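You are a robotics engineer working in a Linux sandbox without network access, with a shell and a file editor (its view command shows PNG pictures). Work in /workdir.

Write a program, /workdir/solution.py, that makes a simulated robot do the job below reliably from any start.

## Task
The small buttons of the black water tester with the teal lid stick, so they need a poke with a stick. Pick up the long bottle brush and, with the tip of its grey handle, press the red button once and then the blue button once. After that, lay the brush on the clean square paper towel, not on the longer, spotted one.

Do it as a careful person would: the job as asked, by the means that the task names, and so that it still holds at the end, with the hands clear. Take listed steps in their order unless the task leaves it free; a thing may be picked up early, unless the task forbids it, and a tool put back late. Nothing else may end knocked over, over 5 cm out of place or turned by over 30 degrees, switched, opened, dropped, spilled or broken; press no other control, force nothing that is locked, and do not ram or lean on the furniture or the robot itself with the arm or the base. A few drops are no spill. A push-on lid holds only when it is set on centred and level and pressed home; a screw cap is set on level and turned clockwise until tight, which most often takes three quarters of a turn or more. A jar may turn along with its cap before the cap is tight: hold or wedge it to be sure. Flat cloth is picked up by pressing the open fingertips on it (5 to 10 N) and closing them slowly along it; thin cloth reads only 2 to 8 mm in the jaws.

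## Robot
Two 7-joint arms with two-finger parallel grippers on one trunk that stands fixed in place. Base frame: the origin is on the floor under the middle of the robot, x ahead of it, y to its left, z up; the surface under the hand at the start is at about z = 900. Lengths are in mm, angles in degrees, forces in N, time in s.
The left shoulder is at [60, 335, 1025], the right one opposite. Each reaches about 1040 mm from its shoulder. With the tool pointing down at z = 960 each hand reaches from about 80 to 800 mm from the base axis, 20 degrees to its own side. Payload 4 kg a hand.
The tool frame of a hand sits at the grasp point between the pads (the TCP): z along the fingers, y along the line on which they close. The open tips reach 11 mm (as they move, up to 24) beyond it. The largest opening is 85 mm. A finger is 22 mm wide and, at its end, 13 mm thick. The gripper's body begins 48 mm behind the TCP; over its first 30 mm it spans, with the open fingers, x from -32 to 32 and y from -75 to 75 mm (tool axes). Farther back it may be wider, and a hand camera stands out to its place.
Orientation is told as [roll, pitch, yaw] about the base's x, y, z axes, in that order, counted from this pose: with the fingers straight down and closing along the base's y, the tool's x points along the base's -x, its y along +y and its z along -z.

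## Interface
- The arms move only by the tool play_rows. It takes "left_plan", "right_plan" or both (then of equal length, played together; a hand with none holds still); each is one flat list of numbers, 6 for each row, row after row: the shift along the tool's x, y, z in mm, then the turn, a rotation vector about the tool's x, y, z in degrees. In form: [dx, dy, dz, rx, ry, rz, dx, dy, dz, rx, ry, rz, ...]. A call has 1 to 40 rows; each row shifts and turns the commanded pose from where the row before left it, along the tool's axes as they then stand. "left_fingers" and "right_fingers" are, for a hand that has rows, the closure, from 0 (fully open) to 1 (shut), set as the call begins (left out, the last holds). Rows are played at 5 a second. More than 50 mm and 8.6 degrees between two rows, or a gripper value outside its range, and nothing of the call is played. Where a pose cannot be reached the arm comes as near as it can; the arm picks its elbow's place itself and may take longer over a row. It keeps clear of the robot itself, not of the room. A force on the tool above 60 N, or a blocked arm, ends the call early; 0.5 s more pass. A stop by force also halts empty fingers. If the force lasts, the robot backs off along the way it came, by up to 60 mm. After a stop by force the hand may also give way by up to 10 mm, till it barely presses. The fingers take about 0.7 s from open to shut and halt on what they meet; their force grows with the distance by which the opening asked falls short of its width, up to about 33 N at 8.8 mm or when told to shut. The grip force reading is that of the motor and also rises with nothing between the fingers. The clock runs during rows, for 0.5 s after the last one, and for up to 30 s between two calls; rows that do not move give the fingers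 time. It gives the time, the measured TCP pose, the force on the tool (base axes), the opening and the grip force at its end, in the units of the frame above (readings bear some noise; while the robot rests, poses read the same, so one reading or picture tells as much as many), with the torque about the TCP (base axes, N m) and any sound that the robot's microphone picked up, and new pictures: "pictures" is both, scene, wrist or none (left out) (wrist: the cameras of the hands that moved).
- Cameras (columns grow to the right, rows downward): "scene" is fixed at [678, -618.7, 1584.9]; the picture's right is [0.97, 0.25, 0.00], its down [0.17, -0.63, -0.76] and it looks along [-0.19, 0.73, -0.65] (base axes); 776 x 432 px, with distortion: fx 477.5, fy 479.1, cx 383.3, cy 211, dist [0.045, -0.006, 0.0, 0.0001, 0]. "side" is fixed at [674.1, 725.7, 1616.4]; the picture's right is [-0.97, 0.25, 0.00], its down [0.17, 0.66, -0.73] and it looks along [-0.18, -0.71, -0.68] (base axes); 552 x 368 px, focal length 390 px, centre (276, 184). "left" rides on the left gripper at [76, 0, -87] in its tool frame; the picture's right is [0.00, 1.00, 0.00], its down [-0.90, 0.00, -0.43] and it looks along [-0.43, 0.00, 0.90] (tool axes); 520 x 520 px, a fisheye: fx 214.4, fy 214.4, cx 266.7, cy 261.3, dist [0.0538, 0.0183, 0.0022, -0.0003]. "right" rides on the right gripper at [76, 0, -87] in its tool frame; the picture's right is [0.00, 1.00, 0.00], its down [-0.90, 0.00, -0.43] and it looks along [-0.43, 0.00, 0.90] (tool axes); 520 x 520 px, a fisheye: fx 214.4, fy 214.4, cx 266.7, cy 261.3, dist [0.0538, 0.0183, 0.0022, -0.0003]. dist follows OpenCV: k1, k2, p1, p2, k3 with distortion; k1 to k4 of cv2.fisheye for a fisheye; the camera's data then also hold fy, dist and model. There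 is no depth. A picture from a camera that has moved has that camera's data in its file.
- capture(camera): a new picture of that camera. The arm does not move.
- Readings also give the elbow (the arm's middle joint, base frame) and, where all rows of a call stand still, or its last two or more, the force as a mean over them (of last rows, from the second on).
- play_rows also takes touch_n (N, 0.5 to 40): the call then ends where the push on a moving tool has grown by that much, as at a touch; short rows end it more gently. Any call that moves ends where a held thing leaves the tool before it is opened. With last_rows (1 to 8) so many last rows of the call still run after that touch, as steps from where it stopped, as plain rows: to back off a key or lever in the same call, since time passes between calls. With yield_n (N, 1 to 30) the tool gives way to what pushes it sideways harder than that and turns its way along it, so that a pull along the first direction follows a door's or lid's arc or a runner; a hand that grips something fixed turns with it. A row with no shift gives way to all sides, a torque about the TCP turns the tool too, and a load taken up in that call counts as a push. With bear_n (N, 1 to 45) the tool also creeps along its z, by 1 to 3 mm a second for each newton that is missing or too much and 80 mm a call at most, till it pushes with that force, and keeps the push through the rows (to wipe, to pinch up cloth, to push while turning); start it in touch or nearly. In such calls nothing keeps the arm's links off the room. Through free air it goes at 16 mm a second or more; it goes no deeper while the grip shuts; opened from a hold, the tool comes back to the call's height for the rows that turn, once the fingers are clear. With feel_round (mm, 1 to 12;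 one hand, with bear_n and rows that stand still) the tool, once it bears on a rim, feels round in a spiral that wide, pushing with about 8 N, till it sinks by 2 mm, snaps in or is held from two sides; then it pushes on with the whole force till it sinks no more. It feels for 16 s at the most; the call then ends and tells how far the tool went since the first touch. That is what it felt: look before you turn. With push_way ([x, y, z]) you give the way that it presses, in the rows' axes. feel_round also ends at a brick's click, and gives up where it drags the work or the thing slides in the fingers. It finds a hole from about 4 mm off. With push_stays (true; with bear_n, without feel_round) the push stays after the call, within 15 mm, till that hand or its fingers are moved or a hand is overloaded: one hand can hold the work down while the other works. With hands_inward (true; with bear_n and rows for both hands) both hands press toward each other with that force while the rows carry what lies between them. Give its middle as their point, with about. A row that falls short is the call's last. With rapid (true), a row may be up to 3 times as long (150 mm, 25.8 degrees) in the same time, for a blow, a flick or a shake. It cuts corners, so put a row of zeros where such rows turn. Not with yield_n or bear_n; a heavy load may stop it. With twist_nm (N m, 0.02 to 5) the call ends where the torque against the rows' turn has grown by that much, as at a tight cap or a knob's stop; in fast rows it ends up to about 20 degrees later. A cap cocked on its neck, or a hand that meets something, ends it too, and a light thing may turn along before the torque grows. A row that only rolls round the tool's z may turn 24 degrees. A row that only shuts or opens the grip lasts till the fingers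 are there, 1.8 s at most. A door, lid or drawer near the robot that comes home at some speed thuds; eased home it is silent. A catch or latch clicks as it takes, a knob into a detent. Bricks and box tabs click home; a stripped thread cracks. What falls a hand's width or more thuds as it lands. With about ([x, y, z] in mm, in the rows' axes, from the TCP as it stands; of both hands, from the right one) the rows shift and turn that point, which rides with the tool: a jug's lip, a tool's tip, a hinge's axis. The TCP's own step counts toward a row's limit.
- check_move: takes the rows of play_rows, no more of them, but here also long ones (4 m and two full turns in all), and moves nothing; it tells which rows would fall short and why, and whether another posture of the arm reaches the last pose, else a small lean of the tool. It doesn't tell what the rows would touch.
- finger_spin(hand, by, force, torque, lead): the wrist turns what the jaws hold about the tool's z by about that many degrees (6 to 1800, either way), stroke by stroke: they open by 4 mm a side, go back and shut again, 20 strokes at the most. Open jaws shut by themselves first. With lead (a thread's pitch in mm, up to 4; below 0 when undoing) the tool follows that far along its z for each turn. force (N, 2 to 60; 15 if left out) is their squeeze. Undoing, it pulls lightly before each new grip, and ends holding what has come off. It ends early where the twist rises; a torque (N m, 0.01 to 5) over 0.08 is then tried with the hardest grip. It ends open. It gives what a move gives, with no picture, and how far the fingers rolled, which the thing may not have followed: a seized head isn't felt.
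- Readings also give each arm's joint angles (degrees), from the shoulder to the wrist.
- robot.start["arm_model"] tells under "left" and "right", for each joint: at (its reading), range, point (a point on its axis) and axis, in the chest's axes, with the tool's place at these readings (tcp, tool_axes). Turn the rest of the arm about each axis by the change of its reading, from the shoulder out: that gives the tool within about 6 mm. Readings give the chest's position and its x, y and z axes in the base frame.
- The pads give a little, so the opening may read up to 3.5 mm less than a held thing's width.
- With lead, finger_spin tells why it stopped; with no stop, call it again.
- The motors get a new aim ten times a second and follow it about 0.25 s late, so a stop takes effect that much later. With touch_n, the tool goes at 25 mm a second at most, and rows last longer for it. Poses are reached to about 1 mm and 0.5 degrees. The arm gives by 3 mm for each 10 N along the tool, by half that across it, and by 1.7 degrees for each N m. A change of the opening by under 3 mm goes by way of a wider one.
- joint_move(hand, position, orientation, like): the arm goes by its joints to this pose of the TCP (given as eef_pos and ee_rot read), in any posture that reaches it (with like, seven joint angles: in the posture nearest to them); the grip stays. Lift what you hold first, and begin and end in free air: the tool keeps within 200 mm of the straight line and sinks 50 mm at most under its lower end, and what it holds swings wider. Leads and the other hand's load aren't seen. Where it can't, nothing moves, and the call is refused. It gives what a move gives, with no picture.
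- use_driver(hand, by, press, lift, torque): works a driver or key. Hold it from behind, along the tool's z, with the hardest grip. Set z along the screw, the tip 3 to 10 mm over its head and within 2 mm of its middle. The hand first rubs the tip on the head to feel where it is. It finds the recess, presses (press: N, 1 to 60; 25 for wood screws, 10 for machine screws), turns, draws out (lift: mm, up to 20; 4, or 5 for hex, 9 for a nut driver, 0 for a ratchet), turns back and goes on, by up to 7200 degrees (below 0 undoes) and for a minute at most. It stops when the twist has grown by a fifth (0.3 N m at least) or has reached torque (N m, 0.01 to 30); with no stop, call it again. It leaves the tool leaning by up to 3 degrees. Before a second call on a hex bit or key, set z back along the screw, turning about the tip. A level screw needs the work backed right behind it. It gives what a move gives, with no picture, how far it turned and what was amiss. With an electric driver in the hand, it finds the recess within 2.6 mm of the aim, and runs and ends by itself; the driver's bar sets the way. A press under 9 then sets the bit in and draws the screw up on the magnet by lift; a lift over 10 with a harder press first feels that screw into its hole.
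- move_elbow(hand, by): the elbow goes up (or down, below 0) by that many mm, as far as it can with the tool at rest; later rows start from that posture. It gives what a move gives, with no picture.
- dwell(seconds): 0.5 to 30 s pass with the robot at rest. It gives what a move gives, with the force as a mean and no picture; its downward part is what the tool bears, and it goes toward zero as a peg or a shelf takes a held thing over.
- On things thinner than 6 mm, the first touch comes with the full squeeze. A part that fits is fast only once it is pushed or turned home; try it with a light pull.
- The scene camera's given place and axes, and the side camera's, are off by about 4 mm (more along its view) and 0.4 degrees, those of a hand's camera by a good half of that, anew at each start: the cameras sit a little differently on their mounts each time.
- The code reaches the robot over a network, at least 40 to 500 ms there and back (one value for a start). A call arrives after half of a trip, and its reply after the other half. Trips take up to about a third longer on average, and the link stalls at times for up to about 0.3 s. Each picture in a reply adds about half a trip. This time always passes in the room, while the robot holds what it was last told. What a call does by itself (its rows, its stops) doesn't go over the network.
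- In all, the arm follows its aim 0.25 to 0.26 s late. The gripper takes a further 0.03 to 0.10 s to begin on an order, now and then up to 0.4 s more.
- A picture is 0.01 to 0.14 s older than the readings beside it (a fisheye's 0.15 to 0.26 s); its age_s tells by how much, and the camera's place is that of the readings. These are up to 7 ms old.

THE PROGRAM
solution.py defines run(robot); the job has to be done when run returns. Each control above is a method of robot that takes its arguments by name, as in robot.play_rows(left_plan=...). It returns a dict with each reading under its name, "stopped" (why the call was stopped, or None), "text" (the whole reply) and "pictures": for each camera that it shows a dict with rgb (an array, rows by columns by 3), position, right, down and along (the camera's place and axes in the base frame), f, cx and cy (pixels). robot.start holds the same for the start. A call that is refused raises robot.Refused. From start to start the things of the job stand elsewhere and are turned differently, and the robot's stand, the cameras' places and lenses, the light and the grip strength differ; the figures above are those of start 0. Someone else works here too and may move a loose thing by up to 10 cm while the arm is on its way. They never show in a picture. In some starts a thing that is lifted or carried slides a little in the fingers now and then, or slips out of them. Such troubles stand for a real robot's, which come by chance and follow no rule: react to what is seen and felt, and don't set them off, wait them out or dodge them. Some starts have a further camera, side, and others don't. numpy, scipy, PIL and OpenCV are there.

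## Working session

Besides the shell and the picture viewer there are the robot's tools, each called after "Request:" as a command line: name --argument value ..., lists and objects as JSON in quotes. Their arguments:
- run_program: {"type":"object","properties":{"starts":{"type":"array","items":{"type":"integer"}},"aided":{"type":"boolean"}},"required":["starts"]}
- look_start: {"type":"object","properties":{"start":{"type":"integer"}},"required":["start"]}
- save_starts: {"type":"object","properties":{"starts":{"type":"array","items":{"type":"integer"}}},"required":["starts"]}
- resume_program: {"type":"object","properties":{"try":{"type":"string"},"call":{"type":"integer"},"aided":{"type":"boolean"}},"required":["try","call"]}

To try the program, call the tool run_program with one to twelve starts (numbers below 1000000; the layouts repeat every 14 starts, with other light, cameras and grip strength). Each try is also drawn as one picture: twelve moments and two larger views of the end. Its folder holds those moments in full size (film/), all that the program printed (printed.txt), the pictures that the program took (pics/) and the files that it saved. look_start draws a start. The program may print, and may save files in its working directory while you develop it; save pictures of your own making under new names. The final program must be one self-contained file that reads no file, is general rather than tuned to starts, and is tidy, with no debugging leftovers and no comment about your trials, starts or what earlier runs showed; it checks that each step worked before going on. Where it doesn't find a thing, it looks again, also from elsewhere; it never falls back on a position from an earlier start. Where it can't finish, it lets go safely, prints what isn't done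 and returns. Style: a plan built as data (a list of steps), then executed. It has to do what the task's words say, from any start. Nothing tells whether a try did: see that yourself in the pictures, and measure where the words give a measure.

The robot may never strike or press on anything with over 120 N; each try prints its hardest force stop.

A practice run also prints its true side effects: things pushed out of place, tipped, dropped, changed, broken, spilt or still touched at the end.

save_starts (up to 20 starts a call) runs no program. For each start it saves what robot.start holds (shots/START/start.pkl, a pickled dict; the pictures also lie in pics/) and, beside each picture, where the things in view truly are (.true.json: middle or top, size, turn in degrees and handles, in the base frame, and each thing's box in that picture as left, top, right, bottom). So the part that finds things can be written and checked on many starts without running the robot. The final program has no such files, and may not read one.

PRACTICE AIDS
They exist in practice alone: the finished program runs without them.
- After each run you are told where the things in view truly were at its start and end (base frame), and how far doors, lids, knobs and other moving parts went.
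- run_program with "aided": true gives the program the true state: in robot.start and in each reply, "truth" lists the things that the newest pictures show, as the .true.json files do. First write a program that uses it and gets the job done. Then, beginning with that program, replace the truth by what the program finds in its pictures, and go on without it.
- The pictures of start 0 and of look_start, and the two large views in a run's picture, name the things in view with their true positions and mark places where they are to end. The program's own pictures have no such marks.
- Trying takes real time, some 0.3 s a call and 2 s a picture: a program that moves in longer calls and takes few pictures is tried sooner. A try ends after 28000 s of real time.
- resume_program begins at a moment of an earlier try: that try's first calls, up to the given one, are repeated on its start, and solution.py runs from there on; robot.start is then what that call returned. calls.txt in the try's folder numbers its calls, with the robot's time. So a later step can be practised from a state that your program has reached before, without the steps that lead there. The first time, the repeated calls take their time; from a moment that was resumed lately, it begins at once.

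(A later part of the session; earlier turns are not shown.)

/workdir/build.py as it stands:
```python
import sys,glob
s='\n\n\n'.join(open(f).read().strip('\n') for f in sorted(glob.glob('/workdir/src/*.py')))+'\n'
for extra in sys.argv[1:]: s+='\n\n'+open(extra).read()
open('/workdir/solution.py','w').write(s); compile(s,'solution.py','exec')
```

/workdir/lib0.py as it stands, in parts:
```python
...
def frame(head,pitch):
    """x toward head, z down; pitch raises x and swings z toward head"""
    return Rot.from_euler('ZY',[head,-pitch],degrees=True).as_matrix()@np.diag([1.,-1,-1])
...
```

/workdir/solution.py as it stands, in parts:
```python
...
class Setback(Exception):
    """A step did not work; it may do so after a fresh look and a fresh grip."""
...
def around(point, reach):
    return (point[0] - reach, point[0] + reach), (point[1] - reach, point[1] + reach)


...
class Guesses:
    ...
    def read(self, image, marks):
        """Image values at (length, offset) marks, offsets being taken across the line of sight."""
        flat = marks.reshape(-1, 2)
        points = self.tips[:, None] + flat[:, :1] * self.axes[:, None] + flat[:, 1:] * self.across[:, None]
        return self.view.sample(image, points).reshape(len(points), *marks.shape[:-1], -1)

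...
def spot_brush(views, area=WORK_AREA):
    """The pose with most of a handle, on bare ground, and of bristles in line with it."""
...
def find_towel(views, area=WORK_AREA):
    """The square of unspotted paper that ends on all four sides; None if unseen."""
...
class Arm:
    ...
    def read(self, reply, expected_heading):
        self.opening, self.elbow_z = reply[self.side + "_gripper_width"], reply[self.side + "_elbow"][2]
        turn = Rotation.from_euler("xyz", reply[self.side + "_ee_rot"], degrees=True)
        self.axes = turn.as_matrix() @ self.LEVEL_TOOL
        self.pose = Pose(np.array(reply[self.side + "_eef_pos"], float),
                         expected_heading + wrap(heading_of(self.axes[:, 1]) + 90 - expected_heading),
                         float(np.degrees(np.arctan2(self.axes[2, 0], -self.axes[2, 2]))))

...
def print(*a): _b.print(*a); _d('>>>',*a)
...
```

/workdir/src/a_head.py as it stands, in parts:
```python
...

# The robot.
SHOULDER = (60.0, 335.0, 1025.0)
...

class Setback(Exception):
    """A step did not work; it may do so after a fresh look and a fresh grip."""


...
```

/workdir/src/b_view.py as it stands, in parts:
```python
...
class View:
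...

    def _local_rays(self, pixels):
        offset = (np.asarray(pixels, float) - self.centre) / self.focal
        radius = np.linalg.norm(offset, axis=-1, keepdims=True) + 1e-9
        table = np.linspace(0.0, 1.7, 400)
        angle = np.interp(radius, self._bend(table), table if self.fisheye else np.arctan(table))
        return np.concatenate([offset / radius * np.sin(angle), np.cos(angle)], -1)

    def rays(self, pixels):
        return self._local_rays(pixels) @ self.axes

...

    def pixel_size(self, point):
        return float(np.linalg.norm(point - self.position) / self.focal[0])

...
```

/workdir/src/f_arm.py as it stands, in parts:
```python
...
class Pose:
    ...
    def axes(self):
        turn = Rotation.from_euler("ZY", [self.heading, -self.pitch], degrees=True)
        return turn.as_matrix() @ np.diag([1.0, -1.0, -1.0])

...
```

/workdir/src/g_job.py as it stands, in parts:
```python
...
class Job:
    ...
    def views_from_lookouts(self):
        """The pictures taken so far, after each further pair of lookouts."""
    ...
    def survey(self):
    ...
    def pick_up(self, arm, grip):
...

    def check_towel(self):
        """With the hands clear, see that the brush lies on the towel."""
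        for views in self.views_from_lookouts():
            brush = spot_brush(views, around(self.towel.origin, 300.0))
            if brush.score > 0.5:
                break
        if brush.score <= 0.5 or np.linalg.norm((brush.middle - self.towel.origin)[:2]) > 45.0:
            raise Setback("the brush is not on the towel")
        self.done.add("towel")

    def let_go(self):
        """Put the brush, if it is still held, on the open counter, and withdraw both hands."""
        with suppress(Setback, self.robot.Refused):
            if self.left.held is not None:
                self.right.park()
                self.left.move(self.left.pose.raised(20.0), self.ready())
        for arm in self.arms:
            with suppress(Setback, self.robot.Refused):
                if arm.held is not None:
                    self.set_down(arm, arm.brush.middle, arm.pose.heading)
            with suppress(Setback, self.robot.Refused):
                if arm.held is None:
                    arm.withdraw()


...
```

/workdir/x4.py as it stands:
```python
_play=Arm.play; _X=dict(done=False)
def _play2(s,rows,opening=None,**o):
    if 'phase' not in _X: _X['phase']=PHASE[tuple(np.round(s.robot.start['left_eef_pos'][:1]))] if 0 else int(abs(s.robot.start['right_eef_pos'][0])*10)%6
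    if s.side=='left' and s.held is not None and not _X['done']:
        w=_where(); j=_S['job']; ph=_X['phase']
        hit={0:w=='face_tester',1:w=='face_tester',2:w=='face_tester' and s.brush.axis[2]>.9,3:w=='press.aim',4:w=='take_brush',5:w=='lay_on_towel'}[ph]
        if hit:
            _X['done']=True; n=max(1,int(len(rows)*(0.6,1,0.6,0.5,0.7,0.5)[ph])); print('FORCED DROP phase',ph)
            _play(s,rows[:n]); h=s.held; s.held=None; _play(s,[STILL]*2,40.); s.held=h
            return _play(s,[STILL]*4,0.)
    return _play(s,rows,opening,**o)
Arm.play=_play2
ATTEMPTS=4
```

```bash
cd /workdir; for s in 126 130 132 134 136; do echo == $s; grep -h -B5 "slipped" runs/035_start$s/dev.txt | sed 's/play_ //; s/q=\[[^]]*\]//; s/e=\[[^]]*\]//' | cut -c1-170; done; echo; tail -22 runs/035_start132/dev.txt | sed 's/play_ //; s/q=\[[^]]*\]//; s/e=\[[^]]*\]//' | cut -c1-170
```

```text
== 126
[45.4] take_brush.pick_up l n=4 p=[ 538 -204  926] F=[-0.6, 0.2, 0.1] w=63.1    
    #10 fit_lying score 0.71 tip [ 572.1 -266.9  908.7] hd 118 shift [-0.1 -1.2  0. ] 0.5 ERR [ 0.5 -4.   0.3] 1.5 (0.3s)
[48.2] take_brush.pick_up l n=5 p=[ 539 -203  926] F=[0.2, 0.0, 0.1] w=24.4    
[49.8] take_brush.pick_up l n=4 p=[ 539 -204  958] F=[-0.8, 0.3, 0.0] w=24.4    
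[54.8] take_brush l n=20 p=[ 564  110 1005] F=[0.2, 0.2, 0.0] w=0.0    stopped in row 20 (left hand): the held thing left the tool; the commanded pose is now the
>>> Setback: the brush slipped out of the fingers.
== 130
[46.7] take_brush.pick_up l n=4 p=[ 521 -147  928] F=[0.6, 0.4, -0.1] w=63.1    
    #10 fit_lying score 0.76 tip [ 549.8 -209.8  908.7] hd 114 shift [0.3 3.4 0. ] 0.5 ERR [-2.3  0.9  0.3] 1.0 (0.3s)
[49.8] take_brush.pick_up l n=5 p=[ 520 -148  928] F=[-0.5, -0.2, -0.6] w=24.3    
[51.5] take_brush.pick_up l n=4 p=[ 520 -147  958] F=[-0.8, 0.1, 0.5] w=24.3    
[53.9] take_brush l n=20 p=[548  29 995] F=[0.7, 2.0, 0.0] w=0.0    stopped in row 8 (left hand): the held thing left the tool; the commanded pose is now the 
>>> Setback: the brush slipped out of the fingers.
== 132
[73.5] press l n=3 p=[ 821  156 1033] F=[-1.8, 0.6, 19.1] w=24.5   click 
[74.7] press l n=3 p=[ 822  157 1058] F=[0.0, -0.2, 0.1] w=24.5    
    #18 display_text lit 522 (0.1s)
[77.4] lay_on_towel l n=9 p=[ 568  282 1010] F=[0.8, -1.0, -1.2] w=24.0    
[79.3] lay_on_towel l n=11 p=[ 504  377 1008] F=[0.2, -0.4, 0.0] w=0.0   thud stopped in row 7 (left hand): the held thing left the tool; the commanded pose is now the 
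>>> Setback: the brush slipped out of the fingers.
--
[117.3] take_brush.fetch_brush.pick_up l n=4 p=[632 262 928] F=[0.6, 0.9, -0.1] w=63.4    
    #25 fit_lying score 0.90 tip [595.8 321.  908.7] hd -59 shift [-1.5  1.4  0. ] 0.5 ERR [-0.5  3.1 -3.8] 4.3 (0.2s)
[120.0] take_brush.fetch_brush.pick_up l n=5 p=[632 262 928] F=[-0.9, 0.1, 0.8] w=24.5    
[121.3] take_brush.fetch_brush.pick_up l n=4 p=[632 262 958] F=[-0.2, 0.3, -0.2] w=24.5    
[123.4] take_brush.fetch_brush l n=12 p=[524 145 990] F=[-0.8, -0.7, 0.7] w=0.1    stopped in row 8 (left hand): the held thing left the tool; the commanded pose is now t
>>> Setback: the brush slipped out of the fingers.
== 134
    #9 fit_lying score 0.89 tip [399.9 157.7 908.7] hd 10 shift [-1.4  2.   0. ] 1.0 ERR [-5.3  2.2  1.3] 1.5 (0.3s)
[42.3] take_brush.pick_up l n=4 p=[468 168 927] F=[0.3, 1.0, -0.1] w=63.5    
    #10 fit_lying score 0.67 tip [402.9 157.6 908.7] hd 10 shift [ 3.1 -0.1  0. ] 0.5 ERR [-2.3  2.1  1.3] 1.0 (0.3s)
[45.2] take_brush.pick_up l n=5 p=[468 168 928] F=[0.9, -0.2, 0.7] w=24.4    
[46.8] take_brush.pick_up l n=4 p=[466 167 959] F=[-0.8, -0.3, 0.1] w=0.0    
>>> Setback: the brush slipped out of the fingers.
== 136
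    #9 fit_lying score 0.89 tip [395.  181.8 908.7] hd -84 shift [-0.9  3.9  0. ] 0.5 ERR [-0.3  3.3  0.3] 0.5 (0.3s)
[46.2] take_brush.pick_up l n=4 p=[402 110 928] F=[0.0, 0.0, -0.2] w=63.1    
    #10 fit_lying score 0.84 tip [393.5 180.7 908.7] hd -84 shift [-1.5 -1.2  0. ] 0.5 ERR [-1.8  2.2  0.3] 0.0 (0.2s)
[48.7] take_brush.pick_up l n=5 p=[402 110 928] F=[0.5, -1.5, -0.2] w=24.2    
[50.2] take_brush.pick_up l n=4 p=[401 110 958] F=[0.3, -0.3, -1.4] w=0.0    
>>> Setback: the brush slipped out of the fingers.

[151.6] take_brush.pick_up l n=10 p=[ 619  200 1055] F=[0.1, 0.8, -0.1] w=85.1    
    #30 fit_lying score 0.89 tip [554.4 275.3 908.7] hd -52 shift [-7.2  8.2  0. ] 1.5 ERR [-1.3 -3.2 -3.3] 4.5 (0.4s)
[153.8] take_brush.pick_up l n=5 p=[601 214 983] F=[-0.3, 0.1, -0.3] w=63.3    
    #31 fit_lying score 0.89 tip [555.  277.1 908.7] hd -52 shift [0.6 1.8 0. ] 0.5 ERR [-0.7 -1.4 -3.3] 4.3 (0.2s)
[157.0] take_brush.pick_up l n=4 p=[598 221 928] F=[-0.6, -0.6, 0.4] w=63.3    
    #32 fit_lying score 0.86 tip [553.1 279.4 908.7] hd -52 shift [-1.8  2.4  0. ] 0.0 ERR [-2.5  1.  -3.3] 4.3 (0.3s)
[159.5] take_brush.pick_up l n=5 p=[598 221 928] F=[0.3, 0.2, -0.1] w=24.1    
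[160.9] take_brush.pick_up l n=4 p=[598 222 958] F=[-0.8, 0.1, -0.9] w=24.1    
[162.9] take_brush l n=7 p=[ 511  196 1004] F=[0.4, 0.3, -0.2] w=24.1    
[165.5] lay_on_towel l n=9 p=[ 437  473 1004] F=[0.1, 0.3, -0.5] w=24.1    
[169.8] lay_on_towel r n=16 p=[ 363  109 1099] F=[-0.3, 0.6, 0.6] w=85.3    
    #33 find_towel score 0.89 at [495.9 404.1 900. ] hd -3.0 ERR [-2.1  0.1  0. ] (0.3s)
[171.5] lay_on_towel.set_down l n=3 p=[435 471 964] F=[-0.5, 0.6, -0.2] w=24.1    
[175.4] lay_on_towel.set_down l n=17 p=[434 472 928] F=[0.7, 1.0, 0.9] w=24.1    stopped in row 17 (left hand): the force on the tool changed by as much as was asked; the
[177.2] lay_on_towel.set_down l n=5 p=[434 472 928] F=[-1.2, 0.1, -0.4] w=47.6    
[179.5] lay_on_towel.set_down l n=8 p=[ 348  440 1110] F=[0.0, 0.6, -0.5] w=47.6    
[184.7] check_towel joint r n=0 p=[ 370 -200 1170] F=[-0.2, -0.3, 1.0] w=85.3    
[185.7] check_towel r n=2 p=[ 370 -200 1169] F=[-0.2, -0.3, 0.3] w=85.3    
[191.2] check_towel joint l n=0 p=[ 370  200 1170] F=[0.2, -0.5, 0.5] w=47.6    
[192.6] check_towel l n=2 p=[ 370  199 1170] F=[-0.1, -0.9, 1.4] w=85.0    
    #37 spot_brush score 1.36 tip [391.7 515.5 908.7] hd -50 ERR [  4.8 -10.9  -3.3] 3.8 (1.7s)
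>>> Done: both buttons are pressed and the brush lies on the clean towel.
```

View /workdir/runs/035_start132/film.png

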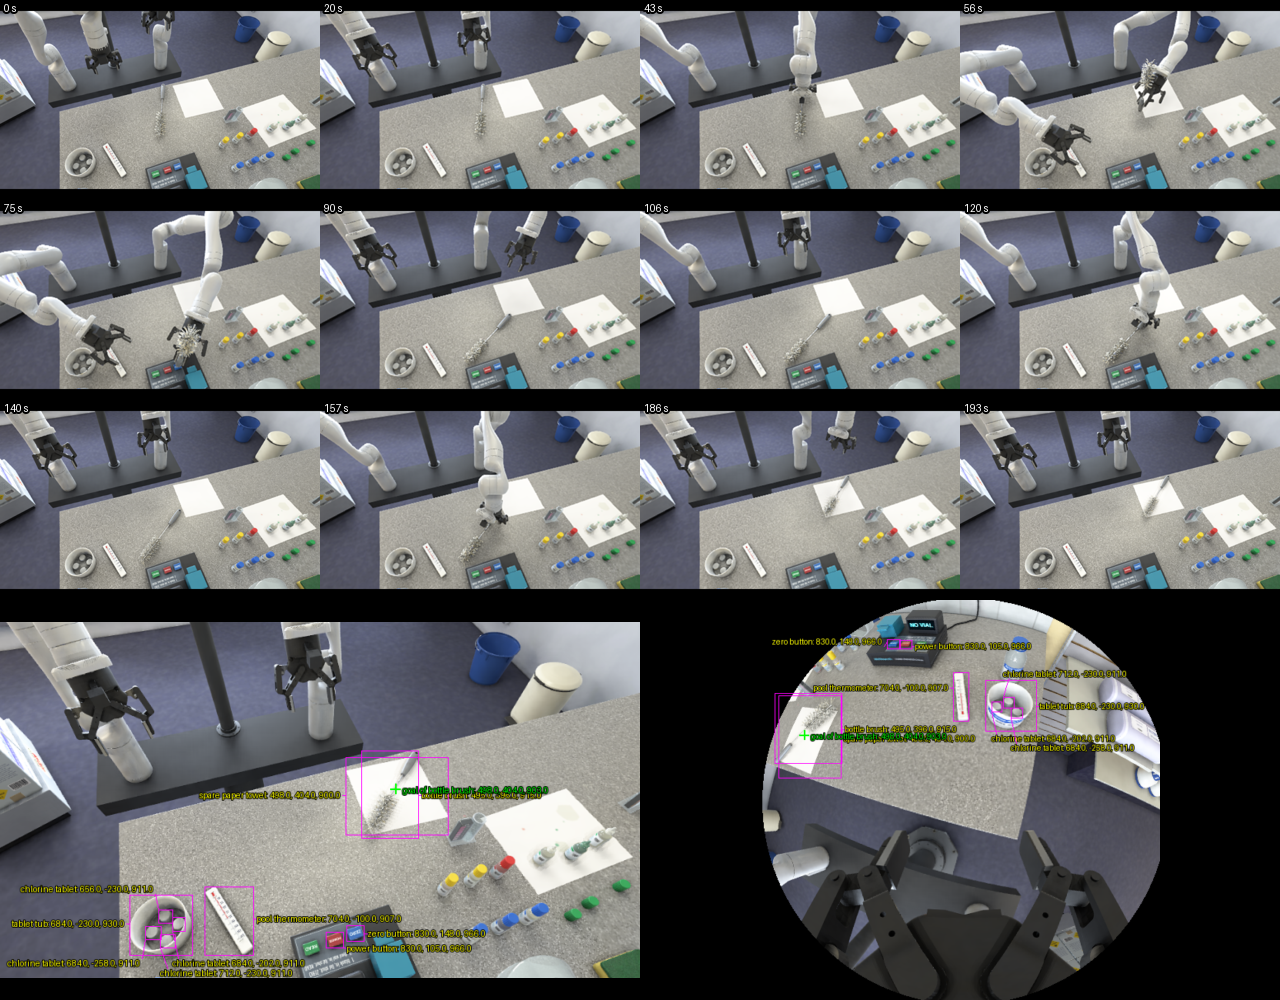

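```bash
cd /workdir; python - <<'E'
p='src/g_job.py'; s=open(p).read()
old=s[s.index('    def check_towel(self):'):s.index('    def let_go(self):')]
new='''    def check_towel(self):
        """With the hands clear, see that the brush lies on the towel."""
        area = around(self.towel.origin, 300.0)
        for views in self.views_from_lookouts():
            brush, towel = spot_brush(views, area), find_towel(views, area) or self.towel
            if brush.score > 0.5:
                break
        if brush.score <= 0.5 or np.linalg.norm((brush.middle - towel.origin)[:2]) > 45.0:
            raise Setback("the brush is not on the towel")
        self.done.add("towel")

'''
s=s.replace(old,new)
open(p,'w').write(s)
E
python build.py; awk 'length>120{print FILENAME": "FNR": "length}' solution.py; python - <<'E'
import ast,re,collections
src=open('/workdir/solution.py').read(); t=ast.parse(src)
names=set()
for n in ast.walk(t):
    if isinstance(n,(ast.FunctionDef,ast.ClassDef)): names.add(n.name)
    if isinstance(n,ast.Name) and isinstance(n.ctx,ast.Store): names.add(n.id)
    if isinstance(n,ast.alias): names.add(n.asname or n.name)
    if isinstance(n,ast.Attribute) and isinstance(n.ctx,ast.Store): names.add(n.attr)
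print([n for n in names if len(re.findall(r'\b'+re.escape(n)+r'\b',src))<2])
E
wc -l solution.py; sed -n '/^# -* the job/,$p' solution.py
```

```text
['on_level']
952 solution.py
# ---------------------------------------------------------------- the job

# Pairs of poses (left, right) from which the hand cameras search the counter, tried in turn.
LOOKOUTS = [[Pose(np.array(position), heading, pitch) for position, heading, pitch in pair] for pair in (
    (((370.0, 200.0, 1170.0), 0.0, 30.0), ((370.0, -200.0, 1170.0), 15.0, 30.0)),
    (((450.0, 430.0, 1190.0), -25.0, 30.0), ((440.0, 0.0, 1170.0), 10.0, 25.0)),
    (((440.0, 60.0, 1170.0), -10.0, 35.0), ((400.0, -380.0, 1190.0), 30.0, 25.0)),
)]

# Leaning toward the bristles, the hand stays above the tester when the brush is upright.
WORKING_TILTS = (16.0, 24.0, 8.0, 30.0)
FETCHING_TILTS = (16.0, 0.0, 30.0, -15.0, -30.0)

# Places and headings in the tester's frame.
BUTTONS = {"red": (0.0, 0.0, 0.0), "blue": (0.0, RED_TO_BLUE, 0.0)}
OPEN_COUNTER = (-265.0, 15.0, -BUTTON_HEIGHT)
HANDOVER = (-320.0, 0.0, -BUTTON_HEIGHT)
TIP_STANDS = (-255.0, 160.0, -30.0)
TIP_PASSES = (-110.0, 60.0, 35.0)
CAMERA_WATCHES = (-100.0, -145.0, 85.0)
STAND_HEADING = -55.0
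PRESS_HEADING = -42.0
WATCH_HEADING = 48.0


class Job:
    """What is known of the room, and the actions that the plan's steps are made of."""

    def __init__(self, robot):
        self.robot = robot
        self.left, self.right = self.arms = [Arm(self.call, side, robot.start) for side in ("left", "right")]
        self.brush = self.tester = self.towel = None
        self.clicks, self.done = 0, set()

    def call(self, control, **arguments):
        """Use one of the robot's controls, take in its readings, and see that a held brush is still there."""
        reply = getattr(self.robot, control)(**arguments)
        self.clicks += (reply.get("heard") or "").count("click")
        if "left_eef_pos" in reply:
            for arm in self.arms:
                arm.read(reply, arm.pose.heading)
        for arm in self.arms:
            if arm.held is not None and not arm.grips_handle:
                arm.held = None
                raise Setback("the brush slipped out of the fingers")
        return reply

    def look(self):
        """A view from each camera: left hand, right hand, then the fixed ones."""
        fixed = [name for name in self.robot.start["pictures"] if name not in ("left", "right")]
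        return ([arm.look() for arm in self.arms]
                + [View(self.call("capture", camera=name)["pictures"][name]) for name in fixed])

    def views_from_lookouts(self):
        """The pictures taken so far, after each further pair of lookouts."""
        views = []
        for poses in LOOKOUTS:
            inward = [arm.outward * (arm.pose.position - pose.position)[1] for arm, pose in zip(self.arms, poses)]
            for index in np.argsort(inward):
                self.arms[index].unwind_to(poses[index])
            views += self.look()
            yield views

    def survey(self):
        for views in self.views_from_lookouts():
            tester, towel, self.brush = find_tester(views), find_towel(views), spot_brush(views)
            self.tester, self.towel = tester or self.tester, towel or self.towel
            if tester and towel and self.brush.score > 1.15:
                return
        seen = {"tester": self.tester, "clean towel": self.towel, "brush": self.brush.score > 0.5}
        if not all(seen.values()):
            raise Setback("cannot find the " + " and the ".join(name for name in seen if not seen[name]))

    def take_brush(self):
        """Pick the brush up with the left hand, and bring it over the open counter."""
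        self.right.park()
        grip = self.left.grip_for(self.brush, WORKING_TILTS)
        if grip is None:
            self.fetch_brush()
            self.survey()
            self.right.park()
            grip = self.left.grip_for(self.brush, WORKING_TILTS)
        if grip is None:
            raise Setback("the left hand cannot reach the brush")
        self.pick_up(self.left, grip)
        self.left.move(carry_pose(self.tester.at(OPEN_COUNTER), grip.heading, grip.pitch), self.ready(), pace=30.0)

    def fetch_brush(self):
        """With any grip that reaches it, lay the brush crosswise between the robot and the tester."""
        place = self.tester.at(HANDOVER) * (1.0, 0.0, 1.0)
        for index in np.argsort([np.linalg.norm(self.brush.middle - arm.shoulder) for arm in self.arms]):
            arm, other = self.arms[index], self.arms[1 - index]
            other.park()
            arm.unwind_to(LOOKOUTS[0][index])
            grip = arm.grip_for(self.brush, FETCHING_TILTS)
            if grip is not None:
                self.pick_up(arm, grip)
                heading = -70.0 * arm.outward
                arm.move(carry_pose(place, grip.heading, grip.pitch), carry_pose(place, heading, grip.pitch), pace=30.0)
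                self.set_down(arm, place, heading)
                return
        raise Setback("the brush is out of reach")

    def track_brush(self, arm, tolerance):
        """See with a hand's camera that the brush still lies where it did, and refine its pose."""
        seen = fit_lying(arm.look(), self.brush)
        shift = seen.at(GRIP_AT) - self.brush.at(GRIP_AT)
        moved = np.abs([shift @ direction(self.brush.heading + turn) for turn in (0.0, 90.0)])
        if seen.score < 0.45 or np.any(moved > tolerance):
            raise Setback("the brush is not where it was seen")
        self.brush = seen

    def pick_up(self, arm, grip):
        arm.move(grip.backed(HOVER))
        self.track_brush(arm, (35.0, 16.0))
        grip = grip_pose(self.brush, grip.heading, -grip.pitch)
        arm.move(grip.backed(55.0), pace=20.0, opening=63.0)
        self.track_brush(arm, (16.0, 7.0))
        grip = grip_pose(self.brush, grip.heading, -grip.pitch)
        if arm.feel(grip, 15.0, 6.0) > 6.0:
            raise Setback("something is in the way of the fingers")
        self.track_brush(arm, (16.0, 7.0))
        arm.set_opening(0.0)
        if not arm.grips_handle:
            raise Setback("the fingers missed the handle")
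        arm.hold(self.brush)
        arm.move(arm.pose.raised(30.0), pace=12.0)

    def set_down(self, arm, place, heading):
        """Lower the brush, with its middle over a place, till it touches; let go and withdraw."""
        rest = arm.posing(0.0, lying(place, BRUSH_LENGTH / 2, heading).tip, heading, REST_SLOPE)
        arm.move(rest.raised(35.0), pace=25.0)
        arm.feel(rest.raised(-5.0), 2.5, 3.0)
        arm.held = None
        arm.withdraw()

    def ready(self):
        """The left hand's pose over the open counter, with the bristles turned away from the tester."""
        return carry_pose(self.tester.at(OPEN_COUNTER), self.tester.heading + STAND_HEADING, 0.0)

    def pointing(self, offset, heading=PRESS_HEADING):
        """The left hand's pose with the brush upright and its tip at this place of the tester."""
        pose = self.left.posing(0.0, self.tester.at(offset), self.tester.heading + heading, 90.0)
        if not 35.0 < pose.pitch < 93.0:
            raise Setback("the brush has turned too far in the fingers")
        return pose

    def face_tester(self):
        """Turn the brush upright over the open counter, locate the buttons from close by and go toward them."""
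        self.left.move(self.pointing(TIP_STANDS, STAND_HEADING))
        for height in (0.0, 30.0):
            watching = Pose(self.tester.at(CAMERA_WATCHES), self.tester.heading + WATCH_HEADING, 73.0)
            self.right.move(watching.raised(height))
            seen = find_tester([self.right.look()], around(self.tester.origin, 200.0))
            if seen:
                self.tester = seen
                self.left.move(self.pointing(TIP_PASSES))
                return
        raise Setback("the buttons are not where they were seen")

    def aim(self, button, height):
        """Bring the tip to this height over a button; gives the right hand's view of it there."""
        place = np.add(BUTTONS[button], height * UP)
        for slack in (2.0, 2.5, 3.0, 4.0, 6.0):
            self.left.move(self.pointing(place), pace=25.0)
            view = self.right.look()
            seen = fit_held(view, self.left.brush, self.left.axes[:, 1])
            if seen.score < 0.6:
                raise Setback("the handle is not seen over the button")
            self.left.hold(seen)
            miss = self.left.brush.tip - self.tester.at(place)
            if np.linalg.norm(miss * (1.0, 1.0, 2.0)) < slack + height / 5:
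                return view
        raise Setback("the tip does not stay over the button")

    def press(self, button):
        """One brisk stroke from close by, repeated only if nothing clicked and the display stayed the same."""
        clicks = self.clicks
        try:
            text = display_text(self.aim(button, 30.0), self.tester)
            for _ in range(3):
                self.aim(button, 2.0)
                if self.clicks == clicks:
                    self.left.jab(-STROKE)
                self.left.jab(RELEASE_STROKE)
                if np.count_nonzero(display_text(self.right.look(), self.tester) ^ text) > 60:
                    self.done.add(button)
                    return
                if self.clicks > clicks:
                    print(f"The {button} button clicked, but the display did not change.")
                    return
            raise Setback(f"the {button} button does not respond")
        finally:
            if self.clicks > clicks:
                self.done.add(button)

    def lay_on_towel(self):
        """Lay the brush along the towel's diagonal, as it is longer than the towel's side."""
        if self.left.brush.axis[2] > 0.7:
            self.left.move(self.pointing(TIP_PASSES), self.pointing(TIP_STANDS, STAND_HEADING))
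        for _ in range(3):
            self.left.move(carry_pose(self.towel.origin, self.towel.heading - 45.0, 0.0))
            self.right.move(Pose(self.towel.origin + (-140.0, -290.0, 200.0), 60.0, 55.0))
            towel = find_towel([self.right.look()], around(self.towel.origin, 320.0))
            if towel is None:
                raise Setback("the clean towel is not where it was seen")
            moved, self.towel = np.linalg.norm(towel.origin - self.towel.origin), towel
            if moved < 20.0:
                break
        self.set_down(self.left, self.towel.origin, self.towel.heading - 45.0)

    def check_towel(self):
        """With the hands clear, see that the brush lies on the towel."""
        area = around(self.towel.origin, 300.0)
        for views in self.views_from_lookouts():
            brush, towel = spot_brush(views, area), find_towel(views, area) or self.towel
            if brush.score > 0.5:
                break
        if brush.score <= 0.5 or np.linalg.norm((brush.middle - towel.origin)[:2]) > 45.0:
            raise Setback("the brush is not on the towel")
        self.done.add("towel")

    def let_go(self):
        """Put the brush, if it is still held, on the open counter, and withdraw both hands."""
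        with suppress(Setback, self.robot.Refused):
            if self.left.held is not None:
                self.right.park()
                self.left.move(self.left.pose.raised(20.0), self.ready())
        for arm in self.arms:
            with suppress(Setback, self.robot.Refused):
                if arm.held is not None:
                    self.set_down(arm, arm.brush.middle, arm.pose.heading)
            with suppress(Setback, self.robot.Refused):
                if arm.held is None:
                    arm.withdraw()


# ---------------------------------------------------------------- the plan

@dataclass
class Step:
    """An action, and the goal for whose sake it is done; once that is reached, the step is skipped."""
    goal: str
    action: Callable
    arguments: tuple = ()


GOALS = {"red": "press the red button",
         "blue": "press the blue button",
         "towel": "lay the brush on the clean towel"}

PLAN = [
    Step("towel", Job.survey),
    Step("towel", Job.take_brush),
    Step("blue", Job.face_tester),
    Step("red", Job.press, ("red",)),
    Step("blue", Job.press, ("blue",)),
    Step("towel", Job.lay_on_towel),
    Step("towel", Job.check_towel),
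]


def run(robot):
    job = Job(robot)
    for _ in range(ATTEMPTS):
        try:
            for step in PLAN:
                if step.goal not in job.done:
                    step.action(job, *step.arguments)
            print("Done: both buttons are pressed and the brush lies on the clean towel.")
            if job.clicks > len(BUTTONS):
                print("There were more clicks than buttons: one may have been pressed twice.")
            return
        except (Setback, robot.Refused) as setback:
            print(f"Setback: {setback}.")
            job.let_go()
    print("Not done: " + "; ".join(text for goal, text in GOALS.items() if goal not in job.done) + ".")
```

```bash
cd /workdir; python - <<'E'
p='src/b_view.py'; s=open(p).read()
old=s[s.index('    def rays(self, pixels):'):s.index('    def pixel_size(self, point):')]
s=s.replace(old,'').replace('_local_rays','_rays')
s=s.replace('''    def _rays(self, pixels):
''','''    def _rays(self, pixels):
        """Unit rays through these pixels, in the camera's axes."""
''')
open(p,'w').write(s)
p='src/a_head.py'; s=open(p).read()
old=s[s.index('# The robot.'):s.index('class Setback')]
new='''# The robot. The light strip on an open finger ends at STRIP_END of the tool frame; a handle
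# that is gripped on the counter lies GRIP_DEPTH beyond the TCP.
SHOULDER = (60.0, 335.0, 1025.0)
SHOULDER_TO_WRIST = 711.0
WRIST_TO_TCP = 309.5
FULL_OPENING = 85.0
STRIP_END = (11.0, 47.4, -26.5)
GRIP_DEPTH = 13.2

# The motions. A stroke is aimed well past the button, since the arm gives.
RELEASE_OPENING = 47.0
HOVER = 130.0
STROKE = 28.0
RELEASE_STROKE = 42.0
CARRY_Z = 1005.0
CLEAR_Z = 1110.0
LOWEST_ELBOW_Z = 1050.0
ATTEMPTS = 12


'''
s=s.replace(old,new)
open(p,'w').write(s)
p='src/g_job.py'; s=open(p).read()
s=s.replace('''# Places and headings in the tester's frame.
''','''# Places and headings in the tester's frame. The brush is stood up pointing past the tester, so
# that it would not fall on the buttons.
''')
s=s.replace('''    def survey(self):
''','''    def survey(self):
        """Find the tester, the clean towel and the brush."""
''')
s=s.replace('''    def pick_up(self, arm, grip):
''','''    def pick_up(self, arm, grip):
        """Close in on the handle, looking again at each stage; grip it and lift it."""
''')
open(p,'w').write(s)
E
grep -n "\.rays(\|on_level" src/*.py; python build.py shim.py x4.py
```

```text
(no output)
```

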